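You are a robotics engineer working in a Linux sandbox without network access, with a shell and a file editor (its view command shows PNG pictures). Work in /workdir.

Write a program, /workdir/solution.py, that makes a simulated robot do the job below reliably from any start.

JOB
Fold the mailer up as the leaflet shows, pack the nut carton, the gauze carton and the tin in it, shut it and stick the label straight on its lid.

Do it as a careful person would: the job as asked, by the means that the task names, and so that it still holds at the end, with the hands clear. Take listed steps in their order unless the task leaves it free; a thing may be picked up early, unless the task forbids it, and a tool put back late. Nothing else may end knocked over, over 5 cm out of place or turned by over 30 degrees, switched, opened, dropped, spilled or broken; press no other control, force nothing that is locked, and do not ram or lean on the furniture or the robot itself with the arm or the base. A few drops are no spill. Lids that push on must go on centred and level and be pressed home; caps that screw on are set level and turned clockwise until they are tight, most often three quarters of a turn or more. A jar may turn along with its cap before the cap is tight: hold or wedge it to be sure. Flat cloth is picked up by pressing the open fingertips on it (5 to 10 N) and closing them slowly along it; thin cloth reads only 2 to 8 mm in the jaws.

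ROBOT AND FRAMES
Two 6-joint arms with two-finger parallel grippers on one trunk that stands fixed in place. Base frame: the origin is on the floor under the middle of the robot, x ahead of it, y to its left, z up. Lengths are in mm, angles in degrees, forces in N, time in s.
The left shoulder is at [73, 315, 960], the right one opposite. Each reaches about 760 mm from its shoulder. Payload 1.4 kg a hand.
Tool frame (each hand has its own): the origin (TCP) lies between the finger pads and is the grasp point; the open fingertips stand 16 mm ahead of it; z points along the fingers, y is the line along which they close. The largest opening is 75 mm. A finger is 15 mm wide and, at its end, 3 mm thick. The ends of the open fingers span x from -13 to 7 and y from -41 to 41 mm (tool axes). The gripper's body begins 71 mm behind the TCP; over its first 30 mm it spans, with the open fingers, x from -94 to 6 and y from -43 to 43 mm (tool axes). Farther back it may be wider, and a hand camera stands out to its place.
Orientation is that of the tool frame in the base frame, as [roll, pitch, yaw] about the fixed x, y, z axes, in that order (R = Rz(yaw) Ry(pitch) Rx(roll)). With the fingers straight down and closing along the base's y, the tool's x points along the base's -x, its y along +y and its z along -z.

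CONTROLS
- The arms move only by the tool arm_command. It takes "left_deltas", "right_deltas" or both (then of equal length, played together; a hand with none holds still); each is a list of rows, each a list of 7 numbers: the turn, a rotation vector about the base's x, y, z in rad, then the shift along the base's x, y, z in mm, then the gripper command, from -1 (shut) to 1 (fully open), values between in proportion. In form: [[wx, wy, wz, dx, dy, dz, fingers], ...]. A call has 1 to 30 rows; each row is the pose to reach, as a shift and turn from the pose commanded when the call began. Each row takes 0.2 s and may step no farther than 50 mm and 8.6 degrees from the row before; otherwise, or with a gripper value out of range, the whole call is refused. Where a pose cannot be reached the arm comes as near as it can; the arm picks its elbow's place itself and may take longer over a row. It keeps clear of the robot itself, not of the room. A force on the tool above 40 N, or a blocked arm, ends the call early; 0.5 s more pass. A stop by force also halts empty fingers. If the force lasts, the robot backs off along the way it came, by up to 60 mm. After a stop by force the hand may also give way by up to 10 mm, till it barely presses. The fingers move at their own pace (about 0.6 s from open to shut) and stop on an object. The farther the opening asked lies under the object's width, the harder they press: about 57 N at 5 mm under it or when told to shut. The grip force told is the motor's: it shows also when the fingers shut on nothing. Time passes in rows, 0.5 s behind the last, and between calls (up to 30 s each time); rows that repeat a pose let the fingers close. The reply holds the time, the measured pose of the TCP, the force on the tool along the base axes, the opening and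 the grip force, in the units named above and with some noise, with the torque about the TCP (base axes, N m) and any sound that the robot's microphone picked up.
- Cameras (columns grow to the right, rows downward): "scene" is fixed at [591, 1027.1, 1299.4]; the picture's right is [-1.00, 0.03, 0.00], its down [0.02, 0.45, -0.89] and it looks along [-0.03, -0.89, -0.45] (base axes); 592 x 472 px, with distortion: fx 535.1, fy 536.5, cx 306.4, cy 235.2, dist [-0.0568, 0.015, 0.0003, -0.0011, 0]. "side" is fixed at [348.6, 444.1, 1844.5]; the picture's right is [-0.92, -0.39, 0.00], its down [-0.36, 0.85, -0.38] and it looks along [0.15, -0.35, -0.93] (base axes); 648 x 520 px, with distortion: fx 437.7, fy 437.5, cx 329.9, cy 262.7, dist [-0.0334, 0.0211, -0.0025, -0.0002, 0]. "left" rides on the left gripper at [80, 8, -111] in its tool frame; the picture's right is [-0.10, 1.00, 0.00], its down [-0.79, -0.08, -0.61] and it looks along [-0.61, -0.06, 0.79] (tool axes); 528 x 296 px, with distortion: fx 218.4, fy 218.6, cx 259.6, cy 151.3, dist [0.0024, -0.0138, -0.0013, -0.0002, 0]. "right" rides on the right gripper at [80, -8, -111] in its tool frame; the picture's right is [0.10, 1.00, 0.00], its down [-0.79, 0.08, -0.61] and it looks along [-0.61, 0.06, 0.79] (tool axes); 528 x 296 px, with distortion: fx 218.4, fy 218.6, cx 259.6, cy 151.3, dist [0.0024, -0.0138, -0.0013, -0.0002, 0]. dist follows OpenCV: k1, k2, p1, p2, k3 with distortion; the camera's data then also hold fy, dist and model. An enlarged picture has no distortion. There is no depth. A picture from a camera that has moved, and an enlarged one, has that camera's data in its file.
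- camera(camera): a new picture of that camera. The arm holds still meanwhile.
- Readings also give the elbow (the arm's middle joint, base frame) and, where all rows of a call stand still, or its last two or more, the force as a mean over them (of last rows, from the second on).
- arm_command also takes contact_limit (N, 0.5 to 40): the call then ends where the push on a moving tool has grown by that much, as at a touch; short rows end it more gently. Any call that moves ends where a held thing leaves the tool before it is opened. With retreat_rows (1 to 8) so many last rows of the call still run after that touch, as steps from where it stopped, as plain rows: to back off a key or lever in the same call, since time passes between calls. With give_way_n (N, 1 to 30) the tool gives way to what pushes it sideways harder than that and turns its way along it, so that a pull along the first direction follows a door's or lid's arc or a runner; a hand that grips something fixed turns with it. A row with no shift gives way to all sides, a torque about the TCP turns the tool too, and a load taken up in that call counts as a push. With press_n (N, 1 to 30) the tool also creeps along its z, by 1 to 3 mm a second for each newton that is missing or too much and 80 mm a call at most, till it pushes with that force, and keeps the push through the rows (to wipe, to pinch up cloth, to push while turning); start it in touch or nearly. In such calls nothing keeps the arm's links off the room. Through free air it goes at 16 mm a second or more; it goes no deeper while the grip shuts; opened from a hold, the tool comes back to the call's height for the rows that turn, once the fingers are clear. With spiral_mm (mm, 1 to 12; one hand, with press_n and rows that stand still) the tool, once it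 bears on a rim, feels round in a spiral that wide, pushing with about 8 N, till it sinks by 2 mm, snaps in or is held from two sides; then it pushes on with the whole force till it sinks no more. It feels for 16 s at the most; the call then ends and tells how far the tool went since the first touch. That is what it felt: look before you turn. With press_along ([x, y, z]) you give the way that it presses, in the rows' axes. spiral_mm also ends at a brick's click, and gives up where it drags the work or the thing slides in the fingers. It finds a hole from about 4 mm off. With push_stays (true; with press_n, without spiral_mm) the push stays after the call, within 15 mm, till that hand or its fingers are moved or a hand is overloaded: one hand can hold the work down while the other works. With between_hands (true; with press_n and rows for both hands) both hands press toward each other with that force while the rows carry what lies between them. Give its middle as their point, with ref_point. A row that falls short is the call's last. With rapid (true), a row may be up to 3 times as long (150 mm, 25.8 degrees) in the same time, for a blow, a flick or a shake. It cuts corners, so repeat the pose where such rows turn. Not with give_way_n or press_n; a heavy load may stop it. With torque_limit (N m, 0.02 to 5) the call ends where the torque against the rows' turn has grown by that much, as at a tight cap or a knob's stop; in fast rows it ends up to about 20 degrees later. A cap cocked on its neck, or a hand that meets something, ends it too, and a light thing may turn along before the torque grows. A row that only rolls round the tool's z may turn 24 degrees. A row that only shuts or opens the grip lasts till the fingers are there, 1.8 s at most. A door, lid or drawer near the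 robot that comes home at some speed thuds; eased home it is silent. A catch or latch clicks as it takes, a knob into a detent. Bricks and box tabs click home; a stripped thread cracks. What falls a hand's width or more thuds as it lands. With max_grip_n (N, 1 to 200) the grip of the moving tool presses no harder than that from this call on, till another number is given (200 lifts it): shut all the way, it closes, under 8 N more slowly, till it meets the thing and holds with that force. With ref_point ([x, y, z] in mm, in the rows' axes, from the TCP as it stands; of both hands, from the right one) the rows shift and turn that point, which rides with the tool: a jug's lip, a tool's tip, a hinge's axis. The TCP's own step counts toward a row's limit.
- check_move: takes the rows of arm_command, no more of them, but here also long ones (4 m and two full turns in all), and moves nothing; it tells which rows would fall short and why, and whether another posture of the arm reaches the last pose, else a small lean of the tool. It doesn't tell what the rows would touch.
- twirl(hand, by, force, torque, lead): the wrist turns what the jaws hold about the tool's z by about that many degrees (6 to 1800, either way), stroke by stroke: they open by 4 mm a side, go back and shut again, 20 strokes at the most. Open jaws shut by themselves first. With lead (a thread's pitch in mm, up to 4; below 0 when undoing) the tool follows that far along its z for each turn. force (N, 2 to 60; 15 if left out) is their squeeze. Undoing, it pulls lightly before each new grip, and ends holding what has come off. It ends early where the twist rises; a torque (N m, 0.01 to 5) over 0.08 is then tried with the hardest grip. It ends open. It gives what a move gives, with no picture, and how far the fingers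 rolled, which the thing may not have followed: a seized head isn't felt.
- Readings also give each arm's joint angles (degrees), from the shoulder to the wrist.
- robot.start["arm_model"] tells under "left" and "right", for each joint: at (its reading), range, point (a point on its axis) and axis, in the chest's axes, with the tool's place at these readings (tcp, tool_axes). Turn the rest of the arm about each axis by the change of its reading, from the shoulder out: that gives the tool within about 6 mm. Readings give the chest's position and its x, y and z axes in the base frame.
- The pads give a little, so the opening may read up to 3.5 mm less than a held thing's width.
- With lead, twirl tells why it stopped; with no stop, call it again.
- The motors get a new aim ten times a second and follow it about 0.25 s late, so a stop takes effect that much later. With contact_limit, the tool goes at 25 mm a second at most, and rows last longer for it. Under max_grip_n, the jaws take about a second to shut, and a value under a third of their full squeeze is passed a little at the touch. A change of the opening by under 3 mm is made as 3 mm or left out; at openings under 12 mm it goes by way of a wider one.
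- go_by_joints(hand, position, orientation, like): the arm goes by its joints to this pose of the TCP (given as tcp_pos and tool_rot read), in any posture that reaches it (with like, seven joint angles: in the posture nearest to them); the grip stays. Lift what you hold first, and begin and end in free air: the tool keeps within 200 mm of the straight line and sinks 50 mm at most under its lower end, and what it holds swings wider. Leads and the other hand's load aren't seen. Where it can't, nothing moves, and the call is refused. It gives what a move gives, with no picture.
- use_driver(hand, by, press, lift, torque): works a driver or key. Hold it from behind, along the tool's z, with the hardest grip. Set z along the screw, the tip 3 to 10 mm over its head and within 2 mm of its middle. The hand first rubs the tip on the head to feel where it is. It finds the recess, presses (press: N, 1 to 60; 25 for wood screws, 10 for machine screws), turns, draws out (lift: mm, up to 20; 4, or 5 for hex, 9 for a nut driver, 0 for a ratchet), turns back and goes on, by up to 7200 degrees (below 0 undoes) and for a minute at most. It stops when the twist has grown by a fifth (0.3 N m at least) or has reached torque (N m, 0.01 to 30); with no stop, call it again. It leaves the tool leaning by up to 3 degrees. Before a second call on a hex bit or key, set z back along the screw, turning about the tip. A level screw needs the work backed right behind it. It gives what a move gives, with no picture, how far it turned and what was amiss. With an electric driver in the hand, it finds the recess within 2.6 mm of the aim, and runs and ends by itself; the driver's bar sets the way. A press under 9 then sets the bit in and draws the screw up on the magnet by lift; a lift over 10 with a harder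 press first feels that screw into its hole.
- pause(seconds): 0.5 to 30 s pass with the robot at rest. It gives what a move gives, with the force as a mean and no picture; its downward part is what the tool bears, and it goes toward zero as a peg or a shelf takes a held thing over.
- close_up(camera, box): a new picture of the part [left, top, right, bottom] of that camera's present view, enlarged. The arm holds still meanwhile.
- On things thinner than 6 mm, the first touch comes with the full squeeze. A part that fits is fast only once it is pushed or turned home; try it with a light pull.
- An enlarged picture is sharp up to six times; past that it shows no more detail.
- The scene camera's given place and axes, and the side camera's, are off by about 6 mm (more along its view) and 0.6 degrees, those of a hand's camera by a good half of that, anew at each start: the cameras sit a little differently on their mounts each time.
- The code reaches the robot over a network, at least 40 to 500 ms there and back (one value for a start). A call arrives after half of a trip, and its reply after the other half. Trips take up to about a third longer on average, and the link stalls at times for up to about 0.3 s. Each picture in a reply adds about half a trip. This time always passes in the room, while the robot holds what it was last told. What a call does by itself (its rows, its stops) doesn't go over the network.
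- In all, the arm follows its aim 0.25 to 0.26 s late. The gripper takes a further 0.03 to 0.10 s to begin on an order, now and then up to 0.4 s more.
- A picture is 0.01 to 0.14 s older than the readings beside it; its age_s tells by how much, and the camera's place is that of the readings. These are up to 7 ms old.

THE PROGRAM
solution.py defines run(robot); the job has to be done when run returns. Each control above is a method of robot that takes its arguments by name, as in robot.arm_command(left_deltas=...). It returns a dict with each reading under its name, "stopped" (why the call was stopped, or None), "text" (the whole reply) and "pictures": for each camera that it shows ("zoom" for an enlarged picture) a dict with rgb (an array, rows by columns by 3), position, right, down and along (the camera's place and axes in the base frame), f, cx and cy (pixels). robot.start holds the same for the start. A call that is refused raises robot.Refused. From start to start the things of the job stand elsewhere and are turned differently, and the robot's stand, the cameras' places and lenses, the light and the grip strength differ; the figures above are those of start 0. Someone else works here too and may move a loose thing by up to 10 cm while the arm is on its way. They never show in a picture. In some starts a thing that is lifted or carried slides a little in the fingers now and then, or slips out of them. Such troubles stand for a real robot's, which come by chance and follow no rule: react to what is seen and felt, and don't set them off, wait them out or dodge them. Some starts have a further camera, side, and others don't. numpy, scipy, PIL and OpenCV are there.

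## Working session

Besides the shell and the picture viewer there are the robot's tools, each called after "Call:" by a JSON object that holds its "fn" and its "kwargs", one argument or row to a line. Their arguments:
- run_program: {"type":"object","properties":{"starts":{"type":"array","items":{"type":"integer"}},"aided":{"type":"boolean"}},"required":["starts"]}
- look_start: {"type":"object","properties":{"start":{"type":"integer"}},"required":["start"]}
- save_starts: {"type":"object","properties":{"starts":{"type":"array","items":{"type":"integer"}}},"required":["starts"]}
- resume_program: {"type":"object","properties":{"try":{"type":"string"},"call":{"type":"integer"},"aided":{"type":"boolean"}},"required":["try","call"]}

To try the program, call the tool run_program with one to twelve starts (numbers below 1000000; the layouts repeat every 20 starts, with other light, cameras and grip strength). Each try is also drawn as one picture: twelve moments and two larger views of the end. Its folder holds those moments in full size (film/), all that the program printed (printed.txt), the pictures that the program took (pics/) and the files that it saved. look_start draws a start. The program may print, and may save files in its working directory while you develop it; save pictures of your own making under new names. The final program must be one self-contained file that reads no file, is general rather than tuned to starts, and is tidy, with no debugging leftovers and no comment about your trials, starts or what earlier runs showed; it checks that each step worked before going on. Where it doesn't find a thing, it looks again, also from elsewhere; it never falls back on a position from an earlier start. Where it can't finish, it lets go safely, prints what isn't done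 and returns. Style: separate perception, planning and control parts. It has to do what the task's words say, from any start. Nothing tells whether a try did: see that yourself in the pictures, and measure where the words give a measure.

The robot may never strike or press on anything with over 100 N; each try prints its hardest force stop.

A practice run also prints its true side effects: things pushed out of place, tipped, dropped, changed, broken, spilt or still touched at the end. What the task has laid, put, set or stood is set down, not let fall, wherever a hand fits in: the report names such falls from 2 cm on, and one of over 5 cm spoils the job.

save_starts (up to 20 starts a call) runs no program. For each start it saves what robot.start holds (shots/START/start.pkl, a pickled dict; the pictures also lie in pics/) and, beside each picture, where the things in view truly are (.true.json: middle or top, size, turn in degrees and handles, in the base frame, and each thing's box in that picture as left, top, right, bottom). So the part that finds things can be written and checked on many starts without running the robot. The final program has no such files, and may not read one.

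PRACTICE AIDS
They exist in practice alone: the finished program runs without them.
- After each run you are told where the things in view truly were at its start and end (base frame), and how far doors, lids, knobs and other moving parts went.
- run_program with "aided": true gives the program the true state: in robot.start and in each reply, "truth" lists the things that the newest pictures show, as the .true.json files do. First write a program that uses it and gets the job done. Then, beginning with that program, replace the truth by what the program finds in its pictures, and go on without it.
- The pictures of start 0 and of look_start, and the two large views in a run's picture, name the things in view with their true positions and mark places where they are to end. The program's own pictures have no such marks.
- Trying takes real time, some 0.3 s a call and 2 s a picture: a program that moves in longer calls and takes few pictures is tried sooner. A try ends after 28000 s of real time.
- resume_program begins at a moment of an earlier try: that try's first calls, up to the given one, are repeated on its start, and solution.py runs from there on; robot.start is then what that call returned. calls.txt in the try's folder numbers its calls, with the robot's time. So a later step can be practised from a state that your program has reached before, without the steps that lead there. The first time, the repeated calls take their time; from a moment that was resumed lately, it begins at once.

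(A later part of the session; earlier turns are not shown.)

```bash
cd /workdir && ls && wc -l src/*.py
```

```text
blank_rect.png
exp_back.py
exp_shut.py
exp_start.py
fake.py
fake_more.py
film.sh
fk.sh
hd.sh
lay.py
leaflet.png
lg.sh
lib.py
log.txt
mk.sh
mk2.sh
pics
runs
shots
solution.py
src
start0
tools
truths.pkl
   212 src/ctl.py
   172 src/dev.py
   128 src/geo.py
   686 src/job.py
   166 src/model.py
   711 src/plan.py
   275 src/see.py
   398 src/world.py
  2748 total
```

```bash
cd /workdir && sed -n 1,420p src/job.py
```

```text
ITEM_GRIP = 8.0
PARKED = (0, 8, 100, 45, 90, 0)
SURVEY = [(-22, 0, 85, 85, 90, 0), (8, -20, 110, 85, 90, 0), (28, 0, 85, 80, 90, 0), (52, 0, 85, 80, 90, 0)]
HOVERS = [(-60, 0, 130, .1, 0, 0, 75), (-30, 0, 60, .2, 0, 0, 0), (-60, 60, 110, .4, -.4, -60, 75),
          (-60, -60, 110, .4, .4, 60, 75), (30, 0, 90, .7, 0, 0, 0), (-100, 0, 50, 0, -.3, 70, 75), (0, 30, 60, .4, .3, -70, 75)]
BOX_PLACE = vec(392, 17, -88)
FRONT_EDGE = ('tilt', 'back'), 'front', (-40, -123.9), (.08, 1)
HOLDS = {'edge': [(0, 5, 85), (.3, 25, 85), (.6, 45, 85)], 'front': [(0, 40, 24), (.3, 60, 24), (.6, 78, 24)],
         'back': [(0, 150, 0), (.3, 195, 0)]}
SIDE_WALL = {'outer': 89.7, 'top': 82, 'inner': 97.5, 'front_ear': 89.5, 'back_ear': 89.5}
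FLAP_STATES = ((0, 0), (0, 20), (-3, 40), (-5, 60), (-7, 75), (-9, 91), (5, 77), (20, 62), (36, 47), (20, 47))


class Hands:
    """The single strokes of the two hands, and the looks between them."""

    def __init__(self, rig):
        self.rig, self.world = rig, rig.world
        self.planner, self.holding = Planner(self.world), {}
        self.former, self.doubted, self.label_grip = self.world.folds, {}, None

    def other_arm(self, hand):
        other = OTHER[hand]
        return self.planner.arm_cloud(other, self.rig.tool(other), self.rig.gap[other], self.rig.push[other])

    def travel(self, hand, goal):
        rig = self.rig
        rig.regain(hand)
        for _ in range(2):
            way = self.planner.route(hand, rig.goal[hand], goal.pose, max(goal.gap, rig.opening(hand)), self.other_arm(hand))
            rig.move({hand: [Goal(link_frames(hand, q)[6], goal.gap) for q in way]}, speed=45, turn=8)
            if not rig.regain(hand):
                return

    def park(self, hand):
        """Take a hand that holds nothing out of the other one's way."""
        pose = link_frames(hand, PARKED)[6]
        if hand not in self.holding and apart(self.rig.goal[hand], pose)[0] > 20:
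            self.travel(hand, Goal(pose, 0))

    def views(self, swing=0):
        """Pictures of the mailer from the fixed cameras and from the hands that are free."""
        rig, frames = self.rig, self.world.panels()
        points = np.vstack([apply(frames[name], PANEL_POINTS[name][::5]) for name in PANELS])
        middle = (points.min(0) + points.max(0)) / 2
        around = (points[:, None] + block(-35, 35, -35, 35, 0, 35)).reshape(-1, 3)
        free = [hand for hand in HANDS if hand not in self.holding]
        for hand in sorted(free, key=lambda h: rig.goal[h][2, 3]):
            stroke = viewing(hand, middle, (swing - 55) * SIDE[hand], 46, 470)
            self.travel(hand, self.planner.choose(hand, *stroke, self.other_arm(hand))[1][0])
        return [rig.picture(camera, around) for camera in self.world.palettes if camera in free or camera not in HANDS]

    def look(self):
        """Fit the mailer's model to new pictures; if it fits poorly, to more of them from elsewhere."""
        world, views = self.world, []
        before = world.x, world.cov
        for swing in 0, 40:
            world.x, world.cov = (values.copy() for values in before)
            views += self.views(swing)
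            fit = self.see(views)
            if fit > GOOD_FIT:
                break
        if fit < GOOD_FIT / 2:
            raise Failed('the mailer cannot be made out')
        self.former = world.folds

    def peer(self, hand, spot, dip, distance, reach):
        """An enlarged picture of what lies round a spot, from the hand's camera."""
        bearing = np.degrees(np.arctan2(*(spot - BASE[hand])[1::-1]))
        self.travel(hand, self.plan(hand, viewing(hand, spot, bearing, dip, distance, range(-120, 121, 40)))[0])
        return self.rig.picture(hand, spot + block(-reach, reach, -reach, reach, 0, 20))

    def doubt(self, name, pose):
        """A thing does not show in its pose: call the stroke off, unless a closer look has already found it there."""
        if apart(self.doubted.get(name, np.eye(4)), pose)[0] > 4:
            self.doubted[name] = pose
            raise Moved(f'the {name} has been moved')

    def approach(self, hand, goal):
        """Go to the start of a stroke, and see from there that the mailer is still in its place."""
        self.travel(hand, goal)
        if not self.holding:
            score, samples = likeness(self.world, [self.rig.picture(hand)], slack=2.5).sum(1)
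            self.trace(f'near {score / max(samples, 1):.2f}/{samples:.0f}', hand)
            if score < 0.25 * samples - 3:
                self.doubt('mailer', self.world.ground)

    def see(self, views):
        return track_mailer(self.world, views, self.former)

    def drag(self, places, table_edge):
        rig = self.rig
        paths = {hand: self.planner.choose(hand, *dragging(self.world, hand, places, table_edge))[1] for hand in HANDS}
        self.park('right')
        for hand in HANDS:
            self.approach(hand, paths[hand][0])
        rig.move({hand: path[1:4] for hand, path in paths.items()}, speed=5)
        rig.move({hand: path[4:-1] for hand, path in paths.items()}, speed=10)
        rig.move({hand: [Goal(rig.tool(hand)), path[-1]] for hand, path in paths.items()}, speed=10)
        self.world.may_have_slid(10, 5, places[-1])

    def pair(self, hand, options, path, spots, force):
        """Plan a stroke, and a hold for the other hand that keeps clear of it."""
        other, planner = OTHER[hand], self.planner
        away = self.world.ground[:3, 0] * SIDE[other] - UP
        spot = apply(self.world.ground, (*spots[0][1:], CARD))
        kept_free, plans = planner.arm_cloud(other, placed(aim(away, -UP), spot), 0), []
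        for extent in (40, 90, 1000):
            try:
                cost, work = planner.choose(hand, options, path, kept_free[np.linalg.norm(kept_free - spot, axis=1) < extent])
                held = [g for g in work if not g.alone]
                more, hold = planner.choose(other, *holding(self.world, other, spots, force, [g.folds for g in held[::2]]),
                                            planner.swept(hand, held))
            except Failed:
                continue
            plans.append((cost + more, work, hold[:4]))
            if more < 1.5:
                break
        if not plans:
            raise Failed('no room for both hands')
        return min(plans, key=lambda plan: plan[0])[1:]

    def hold(self, hand, hold):
        self.park(OTHER[hand])
        self.approach(hand, hold[0])
        self.rig.move({hand: hold[1:2]}, speed=8)
        self.rig.settle(hand)
        self.rig.move({hand: hold[2:]}, speed=5)
        self.holding[hand] = 'down'

    def let_go(self, hand, hold):
        self.rig.move({hand: [hold[-1].pose] + hold[-2::-1]}, speed=10)
        del self.holding[hand]

    def pry(self, hand, force, angle):
        """Lift the blank's front edge while the other hand holds the back wall, so that the back crease yields."""
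        rig, other = self.rig, OTHER[hand]
        work, hold = self.pair(hand, *prying(self.world, *FRONT_EDGE, force, angle), HOLDS['edge'], 20)
        self.hold(other, hold)
        self.travel(hand, work[0])
        for _ in range(4):
            rig.move({hand: work[1:2]}, speed=10)
            rig.move({hand: work[2:4]}, speed=2)
            rig.move({hand: work[4:]}, speed=3)
            rig.wait(8)
            self.trace('pry', hand)
            if not rig.met_nothing(hand):
                rig.move({hand: [work[5], Goal(frame(p=-2.5 * work[5].push) @ work[5].pose), work[0]]}, speed=8)
                break
            rig.move({hand: [Goal(frame(p=30 * UP) @ rig.goal[hand]), work[0]]}, speed=12)
        self.let_go(other, hold)
        self.world.expect('back', 8, 6)
        self.world.expect('tilt', 4, 6)

    def take(self, hand, angle=62):
        """Grip the front wall by its raised edge, which bends the back crease; set the base down and bend the front one."""
        rig, other = self.rig, OTHER[hand]
        states = [dict(tilt=a, back=max(a, 30), front=angle - a) for a in np.linspace(angle, 0, 4)[1:]]
        states += [dict(tilt=0, back=30, front=a) for a in (85, 108, 85, 64)]
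        work, hold = self.pair(hand, *taking(self.world, *FRONT_EDGE, 5, angle, states), HOLDS['edge'], 20)
        self.hold(other, hold)
        self.travel(hand, work[0])
        rig.move({hand: work[1:2]}, speed=10)
        rig.move({hand: work[2:10] + [Goal(work[10].pose, CARD), work[10]]}, speed=4, dwell=3, max_grip_n=40)
        rig.wait(6)
        for crease in FRONT_EDGE[0]:
            self.world.expect(crease, angle)
        self.check_grip(hand, CARD, 'front wall')
        self.let_go(other, hold)
        self.park(other)
        rig.move({hand: [Goal(g.pose, 0, -3 * UP) for g in work[11:-2]]}, speed=5)
        rig.wait(10)
        self.trace('front', hand)
        rig.move({hand: work[-2:] + [Goal(work[-1].pose, 36)]}, speed=5, dwell=3)
        rig.move({hand: [work[-1].pose @ frame(p=-45 * UP)]}, speed=10)
        for name, value in ('tilt', 25), ('back', 25), ('front', 56):
            self.world.expect(name, value)

    def crease(self, hand, work, name):
        """Play a stroke that overfolds a crease, with a rest at its peak."""
        rig = self.rig
        top = max(range(len(work)), key=lambda i: work[i].folds.get(name, -90))
        self.approach(hand, work[0])
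        for i in range(1, top + 1, 4):
            rig.move({hand: work[i:min(i + 4, top + 1)]}, speed=6)
            self.trace(name, hand)
        rig.wait(10)
        self.trace('peak', hand)
        rig.move({hand: work[top + 1:]}, speed=8)
        self.world.expect(name, 0.59 * work[top].folds[name], 10)

    def sweep(self, hand, wall, angle, squeeze):
        work, hold = self.pair(hand, *sweeping(self.world, wall, angle, squeeze), HOLDS[wall], 20)
        self.hold(OTHER[hand], hold)
        self.world.expect('tilt', 0)
        self.crease(hand, work, wall)
        self.let_go(OTHER[hand], hold)
        self.world.expect('tilt', self.world.folds['back'] * (self.world.folds['back'] < 45), 4)
        for tag in ACROSS:
            self.world.expect(wall + '_ear' + tag, -5)

    def plan(self, hand, stroke):
        self.park(OTHER[hand])
        return self.planner.choose(hand, *stroke, self.other_arm(hand))[1]

    def grasp(self, hand, wall, states):
        rig, work = self.rig, self.plan(hand, grasping(self.world, hand, wall, states))
        self.approach(hand, work[0])
        rig.move({hand: work[1:2]}, speed=8)
        rig.settle(hand)
        rig.move({hand: [Goal(work[1].pose, 0)]}, dwell=6, max_grip_n=40)
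        self.check_grip(hand, CARD, wall + ' wall')
        rig.move({hand: [Goal(work[1].pose, 0, -8 * UP), Goal(work[2].pose, 0, -8 * UP)]}, speed=4, turn=3)
        for name, angle in states[0].items():
            self.world.expect(name, angle, 3)
        self.world.may_have_slid(3, 2)
        self.holding[hand] = wall

    def release(self, hand, back=70):
        """Stop pushing, open the fingers if they grip, and draw back."""
        rig, opening = self.rig, self.rig.opening(hand)
        rig.move({hand: [rig.tool(hand)]})
        if 0.8 < opening < 20 and all(rig.grip(hand, 36) < 31 for _ in range(2)):
            raise Failed(f'the {hand} hand does not open')
        if self.holding.get(hand) in GRIPS:
            self.world.expect(self.holding[hand], None, 4)
        self.holding.pop(hand, None)
        for pose in rig.goal[hand] @ frame(p=-back * UP), frame(p=back * UP) @ rig.goal[hand]:
            if self.planner.reaches(hand, pose):
                return rig.move({hand: [pose]}, speed=10)

    def check_grip(self, hand, width, what):
        self.trace(f'grip {self.rig.opening(hand)}', hand)
        if not max(1, width - 5) < self.rig.opening(hand) < width + 3:
            raise Failed(f'the {what} is not in the fingers')

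    def shift(self, hand, place):
        """Carry the gripped mailer to this place."""
        rig, start = self.rig, self.world.ground
        poses = [blend(start, place, s) @ inverse(start) @ rig.goal[hand] for s in np.linspace(0, 1, 5)]
        rig.move({hand: [frame(p=6 * UP) @ P for P in poses] + [poses[-1], Goal(poses[-1], 0, -8 * UP)]}, speed=10)
        self.world.may_have_slid(4, 2, place)

    def turn(self, hand, name, angle):
        self.crease(hand, self.plan(hand, turning(self.world, name, angle)), name)

    def raise_flap(self, hand, tag):
        """The other hand, which grips the mailer, rolls it aside, and brings it down again once a finger is under the flap."""
        rig, other, work = self.rig, OTHER[hand], self.plan(hand, raising(self.world, tag))
        held = carrying(self.world, rig.goal[other], 'base', [{}] + [{'roll': g.folds['roll']} for g in work])[1:]
        rig.move({other: [rig.goal[other], held[0]]}, speed=5, turn=3)
        self.trace('lifted', other)
        self.travel(hand, work[0])
        rig.move({hand: work[1:3]}, speed=5)
        self.trace('under', hand)
        for i in range(3, len(work) - 4):
            rig.move({hand: [work[i]], other: [Goal(held[i], 0, -np.interp(i, (3, 6, 8), (3, 12, 6)) * UP)]}, speed=4, turn=2)
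            self.trace('lower', hand)
        rig.wait(6)
        rig.move({hand: work[-4:]}, speed=8)
        self.world.expect('outer' + tag, 48)
        self.release(other)

    def roll(self, hand, tag):
        """Roll a side wall, pinch it while rising, so that its tabs glide over the base, and press them home."""
        rig, world, work = self.rig, self.world, self.plan(hand, rolling(self.world, tag))
        deep, seated = work[-3].pose, work[-2].pose
        self.travel(hand, work[0])
        rig.sounds.clear()
        rig.move({hand: work[1:-2]}, speed=5)
        self.trace('roll', hand)
        rig.move({hand: [Goal(deep, 28), Goal(frame(p=7 * UP) @ deep, 9, 3 * UP)]}, speed=0.8, dwell=4, max_grip_n=200)
        self.trace(f'pinch {rig.opening(hand)}', hand)
        for force in 8, 16, 22, 28:
            rig.move({hand: [Goal(frame(p=-force / 2 * UP) @ seated, 9, -force / 2 * UP)]}, speed=3, dwell=2)
            self.trace(f'palm {len(rig.sounds)}', hand)
            if rig.sounds.count('click') > 1:
                break
        for name, angle in SIDE_WALL.items():
            if rig.sounds.count('click') > 1:
                world.lock(name + tag, angle, 0.5)
            else:
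                world.expect(name + tag, angle, 8)
        rig.move({hand: [seated]})
        self.release(hand, 100)

    def press(self, hand, spot, gap, force):
        work = self.plan(hand, pressing(self.world, hand, *spot, gap, force, 0))
        self.hold(hand, work)
        self.trace('pressing', hand)
        self.let_go(hand, work)

    def pack(self, hand, name, pose):
        """Carry an item from this pose into the mailer; if that fails, back again."""
        rig, width = self.rig, ITEMS[name][0]
        work = self.plan(hand, packing(self.world, name, pose))
        self.travel(hand, work[0])
        seen = find_thing([rig.picture(hand)], name, pose, 30, 0.5)
        self.trace(f'seen {seen is not None and apply(inverse(pose), seen[:3, 3])}', hand)
        if seen is None or apart(seen, pose)[0] > 10:
            self.doubt(name, pose)
        self.descend(hand, work[1:3])
        rig.grip(hand, 0, ITEM_GRIP)
        self.planner.laden.add(hand)
        try:
            self.check_grip(hand, width, name)
            rig.move({hand: [work[3].pose]}, speed=12)
            self.approach(hand, Goal(work[4].pose, 0))
            self.check_grip(hand, width, name)
            self.descend(hand, work[5:])
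        except Failed:
            if rig.opening(hand) > 10 and apart(rig.goal[hand], work[2].pose)[0] > 5:
                self.travel(hand, Goal(work[3].pose, 0))
                self.descend(hand, work[1:3])
            self.planner.laden.remove(hand)
            rig.grip(hand, work[2].gap)
            raise
        self.trace(f'set {rig.opening(hand)}', hand)
        rig.grip(hand, work[7].gap)
        self.planner.laden.remove(hand)
        rig.move({hand: [frame(p=24 * UP) @ work[7].pose, work[4].pose]}, speed=8)

    def descend(self, hand, goals):
        self.rig.move({hand: [goals[0].pose]}, speed=10)
        self.rig.settle(hand)
        self.rig.move({hand: [goal.pose for goal in goals[1:]]}, speed=4)

    def crease_flap(self, hand):
        """Fold the tuck flap in the grip while the lid stands, and start the lid's crease with it."""
        rig = self.rig
        work = self.plan(hand, grasping(self.world, hand, 'tuck', [dict(lid=a, tuck=t) for a, t in FLAP_STATES]))
        self.travel(hand, work[0])
        rig.move({hand: work[1:2]}, speed=8)
        rig.settle(hand)
        rig.grip(hand, 0, 40)
        self.check_grip(hand, CARD, 'tuck flap')
        rig.move({hand: work[2:8]}, speed=5, turn=4)
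        rig.wait(10)
        rig.move({hand: work[8:]}, speed=5, turn=4)
        self.release(hand)
        self.world.expect('tuck', 51, 6)
        self.world.expect('lid', 13, 6)

    def bend_lid(self, hand):
        now = self.world.folds['lid']
        angles = [now, *(a for a in (28, 40, 55, 70) if a > now + 5), 80, 64, 50]
        self.crease(hand, self.plan(hand, closing(self.world, hand, (15, 216), angles, 1.5)), 'lid')

    def tuck_in(self, hand):
        rig, world, other = self.rig, self.world, OTHER[hand]
        work = self.plan(hand, tucking(world, hand))
        self.travel(hand, work[0])
        rig.move({hand: work[1:]}, speed=5)
        rig.wait(10)
        self.trace('dipped', hand)
        world.expect('lid', 44)
        world.expect('tuck', 120)
        self.holding = {hand: 'flap'}
        rig.move({other: [rig.tool(other), frame(p=(0, 15 * SIDE[other], 25)) @ rig.tool(other)]}, speed=8)
        press = self.plan(other, closing(world, other, (55 * SIDE[hand], 190), (44, 55, 65, 76, 86), 2.5))
        self.travel(other, press[0])
        rig.move({other: press[1:-3]}, speed=4)
        self.trace('pressed', other)
        rig.move({hand: [rig.goal[hand] @ frame(p=-back * UP) for back in (20, 60)]}, speed=3)
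        rig.move({other: press[-3:-2]}, speed=4)
        self.trace('down', other)
        rig.move({other: press[-2:]}, speed=8)
        self.holding.clear()
        world.expect('lid', 78)
        world.expect('tuck', 99)

    def press_lid(self, hand, force):
        work = self.plan(hand, closing(self.world, hand, (0, 212), (min(self.world.folds['lid'], 82), 86, 90), force))
        self.approach(hand, work[0])
        self.rig.move({hand: work[1:-2]}, speed=4)
        self.rig.wait(10)
        self.rig.move({hand: work[-2:]}, speed=6)
        self.world.expect('lid', 90)
        self.world.expect('tuck', 89)

    def peel(self, hand, label):
        rig, work = self.rig, self.plan(hand, peeling(label))
        self.travel(hand, work[0])
        rig.settle(hand)
        rig.move({hand: work[1:2]}, speed=4)
        rig.settle(hand)
        rig.grip(hand, 0, 40)
        self.planner.laden.add(hand)
        self.label_grip = flush_grip(label, work[1].pose)
        rig.move({hand: work[2:]}, speed=4)

    def check_label(self, hand):
        """See with the other hand's camera that the fingers hold the label, and whether it has slid in them."""
        expected = self.rig.tool(hand) @ inverse(self.label_grip) @ about(vec(0, -LABEL_HOLD, 0), (-1, 0, 0), LABEL_DROOP)
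        self.holding[hand] = 'label'
        for dip in 82, 65:
            seen = find_thing([self.peer(OTHER[hand], expected[:3, 3], dip, 260, 80)], 'label', expected, 30, 0.4)
            if seen is not None:
                slide = inverse(expected) @ seen
                self.trace(f'label {slide[:2, 3]} {yaw_of(slide):.1f}', hand)
                if any(np.greater(apart(seen, expected), (7, 2.5))):
                    self.label_grip = inverse(slide) @ self.label_grip
                return
        self.planner.laden.remove(hand)
        raise Failed('the label is not in the fingers')

    def lay(self, hand):
        """Lay the label on the lid; the other hand holds it down while the fingers draw out."""
        rig, other = self.rig, OTHER[hand]
        self.approach(hand, self.plan(hand, laying(self.world, self.label_grip))[0])
        self.check_label(hand)
        rig.move({hand: self.plan(hand, laying(self.world, self.label_grip))}, speed=4)
        self.planner.laden.remove(hand)
        hold = self.plan(other, pressing(self.world, other, *(LABEL_SPOT + (0, 13, -1)), 0, 6, 25))
        self.hold(other, hold)
        rig.grip(hand, 8)
        rig.move({hand: [rig.goal[hand] @ frame(p=-45 * UP)]}, speed=2)
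        del self.holding[hand]
```

```bash
cd /workdir && sed -n 420,700p src/job.py
```

```text
        del self.holding[hand]
        self.let_go(other, hold)


class Job(Hands):
    """The steps of the job, each checked and, if need be, repeated."""

    def __init__(self, rig):
        super().__init__(rig)
        self.found, self.table_edge, self.board, self.home = {}, None, None, None

    def until(self, done, what, *attempts, ready=None):
        """Make attempts, with a look after each, until the step is done. One that is called off because the mailer
        has been moved is made anew."""
        todo, moves, reason = list(attempts), 0, ''
        while not done():
            if not todo:
                raise Failed(what + reason)
            attempt = todo.pop(0)
            try:
                if ready:
                    ready()
                attempt()
            except Failed as failure:
                self.trace(f'FAILED {failure}', 'left')
                reason, moves = f' ({failure})', moves + isinstance(failure, Moved)
                if isinstance(failure, Moved) and moves < 3:
                    todo.insert(0, attempt)
                for hand in sorted(HANDS, key=lambda h: h in self.holding):
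                    with suppress(Failed):
                        self.release(hand, 50)
            self.world.may_have_slid(3, 2)
            self.look()

    def past(self, name, angle):
        return lambda: self.world.folds[name] >= angle

    def survey(self):
        rig, world, views = self.rig, self.world, []
        for pair in zip(SURVEY, SURVEY[::-1]):
            rig.move({hand: [Goal(link_frames(hand, s)[6], 0) for s in np.linspace(joints_for(hand, rig.goal[hand]), q, 5)]
                      for hand, q in zip(HANDS, pair)}, speed=45, turn=8, dwell=3)
            views += [rig.picture(hand) for hand in HANDS]
        views += [rig.picture(camera) for camera in rig.cameras if camera not in HANDS]
        if not survey_blank(world, views):
            raise Failed('the flat mailer is not to be seen')
        self.map_table(views)
        middle = np.clip(world.ground[:3, 3], (390, -60, 0), (440, 60, TABLE))
        tips = []
        for hand in HANDS:
            rig.goal[hand] = rig.tool(hand)
        for hand, hover in product(HANDS, HOVERS):
            with suppress(Failed):
                self.travel(hand, self.plan(hand, hovering(hand, middle, *hover))[0])
                if hover[2] == 60:
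                    gap = hover[-1] / 2 + 15
                    tips.append(rig.picture(hand, apply(rig.tool(hand), [(6, -gap, -5), (6, gap, 45)])))
                    world.observe_fingertips(tips[-1])
                views.append(rig.picture(hand))
                world.observe(views[-1:])
        world.observe(views, 4, afresh=True)
        for view in tips:
            world.observe_fingertips(view)
        self.map_table(views[:2 * len(SURVEY)])
        return views, tips

    def map_table(self, views):
        views = [self.world.adopt(view) for view in views if view.camera in HANDS]
        colours = mosaic(views, TABLE)
        self.table_edge, leaflet = find_table_edge(colours, self.world.ground), find_leaflet(colours)
        if leaflet is not None:
            self.planner.avoid('leaflet', leaflet)
        for name in *ITEMS, 'label':
            if not self.spot(name, views):
                self.search(name)
        gauze, tin, nut = (self.found[name][:3, 3] for name in ITEMS)
        across = np.degrees(np.arctan2(*(tin - nut)[1::-1])) + 90
        self.board = flat_frame(*gauze[:2], across)
        self.planner.avoid('board', apply(self.board, LADEN_BOARD))
        self.planner.avoid('feeder', apply(self.found['label'], FEEDER))

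    def spot(self, name, views, place=(480, 0), reach=570):
        """Note where these views show a thing. Returns whether they do."""
        on_board = self.board is None or all(np.abs(apply(inverse(self.board), (*place, 0)))[:2] < (70, 130))
        level = LABEL_LEVEL if name == 'label' else TABLE + BOARD * on_board
        pose = find_thing(views, name, flat_frame(*place, -90, level), reach)
        if pose is not None:
            self.found[name] = pose
        return pose is not None

    def search(self, name):
        for hand, joints in product(HANDS, SURVEY):
            with suppress(Failed):
                self.park(OTHER[hand])
                self.travel(hand, Goal(link_frames(hand, np.add(joints, (-12, 0, 0, 0, 0, 0)))[6], 0))
                if self.spot(name, [self.rig.picture(hand)]):
                    return
        raise Failed(f'the {name} is not to be seen')

    def locate(self, hand, name):
        """A thing's pose, from a close look."""
        for dip in 62, 62, 70, 54:
            last = self.found[name][:3, 3]
            if not self.spot(name, [self.peer(hand, last, dip, 250, 100)], last[:2], 130):
                self.search(name)
            elif np.linalg.norm(self.found[name][:3, 3] - last) < 35:
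                return self.found[name]
        raise Failed(f'the {name} cannot be made out')

    def shows(self, hand, name, level):
        """Whether a look from above shows a thing within the mailer's walls, at this height."""
        plane = self.world.ground @ frame(p=level * UP)
        pose = find_thing([self.peer(hand, plane[:3, 3], 78, 340 - level, 110)], name, plane, 90, 0.5)
        self.trace(f'shows {name} {pose is not None and (apply(inverse(plane), pose[:3, 3])[:2], round(yaw_of(inverse(plane) @ pose)))}', hand)
        return pose is not None and all(np.abs(apply(inverse(plane), pose[:3, 3]))[:2] < (78, 50))

    def near(self, place, mm, degrees):
        return lambda: all(np.less(apart(self.world.ground, flat_frame(*place)), (mm, degrees)))

    def drag_home(self):
        way = self.planner.way_home(self.home, self.table_edge)
        parts = int(np.ceil((len(way) - 1) / 7))
        self.drag(way[:1 + int(np.ceil((len(way) - 1) / parts))], self.table_edge)

    def carry(self, hand, place, *later):
        """Grip the front wall, so that the mailer can go through the later states, and carry it to this place."""
        upright, near = dict(tilt=0, front=88), self.near(place, 16, 7)()
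        there = upright if near else dict(upright, place=tuple(place))
        self.grasp(hand, 'front', [upright, there] + [{**there, **state} for state in later])
        if not near:
            self.shift(hand, flat_frame(*place))

    def free_hands(self):
        if self.holding:
            for hand in list(self.holding):
                self.release(hand)
            self.look()

    def bring(self, place, mm=16, degrees=7):
        """Bring the mailer back to this place if it has strayed from it."""
        def move(which):
            if self.world.folds['front'] < 40:
                return self.drag_home()
            hand = sorted(HANDS, key=lambda h: -SIDE[h] * (self.world.ground[1, 3] + place[1] + 60))[which]
            self.carry(hand, place)
            self.release(hand)
        self.until(self.near(place, mm, degrees), 'the mailer does not come into reach', *(partial(move, i) for i in (0, 0, 1, 0)))

    def centre_blank(self):
        self.home = self.planner.home()
        self.until(self.near(self.home, 40, 20), 'the flat mailer does not come into reach', *[self.drag_home] * 12)
        with suppress(Failed):
            self.bring(self.home, 8, 3)
        if not self.near(self.home, 8, 3)():
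            self.home = self.world.x[[0, 1, 5]]

    def raise_long_walls(self):
        until = partial(self.until, ready=partial(self.bring, self.home, 20, 9))
        until(self.past('back', 3.5), 'the front edge does not lift', *(partial(self.pry, 'left', force, 33) for force in (8, 9, 10)))
        until(self.past('front', 25), 'the front wall is not caught', *[partial(self.take, 'left')] * 4)
        until(self.past('front', 82), 'the front wall does not stay up',
              *(partial(self.sweep, 'left', 'front', *how) for how in ((150, 4), (156, 6), (162, 8))))
        until(self.past('back', 68), 'the back wall does not stay up',
              *(partial(self.sweep, 'left', 'back', angle, 0) for angle in (148, 150, 146)))

    def fold_in(self, hand, name, angle, ready):
        self.until(self.past(name, 72), f'the {name} does not stay folded',
                   *(partial(self.turn, hand, name, angle + more) for more in (0, 4, 8, 8)), ready=ready)

    def keep_wall(self, hand, wall, place, *later):
        """See to it that this hand grips a wall, with the mailer near this place."""
        def gripped():
            return self.holding.get(hand) == wall and self.rig.opening(hand) > 1

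        def attempt(first):
            self.free_hands()
            if wall == 'back' or not first:
                self.bring(place, 30, 10)
            if wall == 'front':
                self.carry(hand, place, *later)
            else:
                self.grasp(hand, wall, [dict(tilt=0, back=89)])
        self.until(gripped, f'the {wall} wall is not gripped', *(partial(attempt, first) for first in (True, False, False)))

    def build_side(self, hand, tag, place):
        """The back wall is held while its ear is folded, unless the other side already braces it."""
        front = partial(self.keep_wall, OTHER[hand], 'front', place, dict(roll=-14 * ACROSS[tag]))
        back = partial(self.keep_wall, OTHER[hand], 'back', place)
        self.fold_in(hand, 'back_ear' + tag, 153, front if self.world.locked else back)
        self.fold_in(hand, 'front_ear' + tag, 151, front)
        self.until(self.past('outer' + tag, 30), 'the side flap does not rise', *[partial(self.raise_flap, hand, tag)] * 4, ready=front)
        self.until(lambda: 'outer' + tag in self.world.locked, 'the side wall does not click home',
                   *[partial(self.roll, hand, tag)] * 4, ready=back)

    def build_left_side(self):
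        self.build_side('left', 'L', self.home)
        self.world.lock('tilt', 0, 0.5)
        self.free_hands()

    def build_right_side(self):
        y = np.clip(self.planner.solids['feeder'][:, 1].max() + 335, self.home[1], self.home[1] + 120)
        self.build_side('right', 'R', (HOME[0], y, -92))
        for wall in 'front', 'back':
            self.world.lock(wall, 89, 2)
        self.free_hands()

    def pack_items(self):
        def attempt(name, hand, aside):
            self.bring(BOX_PLACE + (0, aside, 0), 25)
            self.pack(hand, name, self.locate(hand, name))

        for name in ITEMS:
            ways = ('left', 0), ('left', -45), ('left', 0), ('right', 0), ('left', -70)
            self.until(partial(self.shows, 'left', name, CARD), f'the {name} is not packed',
                       *(partial(attempt, name, *way) for way in ways))

    def fold_wings(self):
        for hand, name in ('right', 'wingR'), ('left', 'wingL'):
            self.fold_in(hand, name, 150, partial(self.keep_wall, OTHER[hand], 'front', BOX_PLACE))
        self.free_hands()

    def steady_box(self):
        if 'right' not in self.holding:
            if self.world.folds['lid'] < 20:
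                self.bring(BOX_PLACE)
            lids = [dict(lid=a) for a in (0, 45, 88)]
            self.hold('right', self.plan('right', pressing(self.world, 'right', 81, 20, 74, 0, 11, 35, lids))[:3])

    def shut_lid(self):
        until = partial(self.until, ready=self.steady_box)
        until(self.past('tuck', 38), 'the tuck flap does not stay folded', *[partial(self.crease_flap, 'left')] * 3)
        until(self.past('lid', 35), 'the lid does not stay bent', *[partial(self.bend_lid, 'left')] * 3)
        until(self.past('lid', 64), 'the tuck flap does not go in', *[partial(self.tuck_in, 'left')] * 4)
        self.until(self.past('lid', 88), 'the lid does not stay shut', *(partial(self.press_lid, 'right', force) for force in (6, 9, 12)))

    def stick_label(self):
        def attempt():
            if 'right' not in self.planner.laden:
                self.peel('right', self.locate('right', 'label'))
            self.lay('right')

        def smooth():
            while spots:
                self.press('left', LABEL_SPOT + (0, spots[-1], -1), 36, 8)
                spots.pop()

        spots, labelled = [4, 32, -24], partial(self.shows, 'left', 'label', LABEL_SPOT[2])
        self.until(labelled, 'the label is not on the lid', *[attempt] * 4)
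        self.until(lambda: not spots and labelled(), 'the label does not stick', smooth, smooth, smooth)

    STEPS = (survey, centre_blank, raise_long_walls, build_left_side, build_right_side, pack_items, fold_wings, shut_lid,
             stick_label)

    def work(self):
        for number, step in enumerate(self.STEPS):
            try:
                step(self)
            except (Failed, self.rig.robot.Refused) as failure:
                print(f'Stopped: {failure}. Not done:', ', '.join(s.__name__.replace('_', ' ') for s in self.STEPS[number:]))
                for hand in HANDS:
                    with suppress(Failed, self.rig.robot.Refused):
                        self.release(hand)
                return


def run(robot):
    Job(Rig(robot, World())).work()
```

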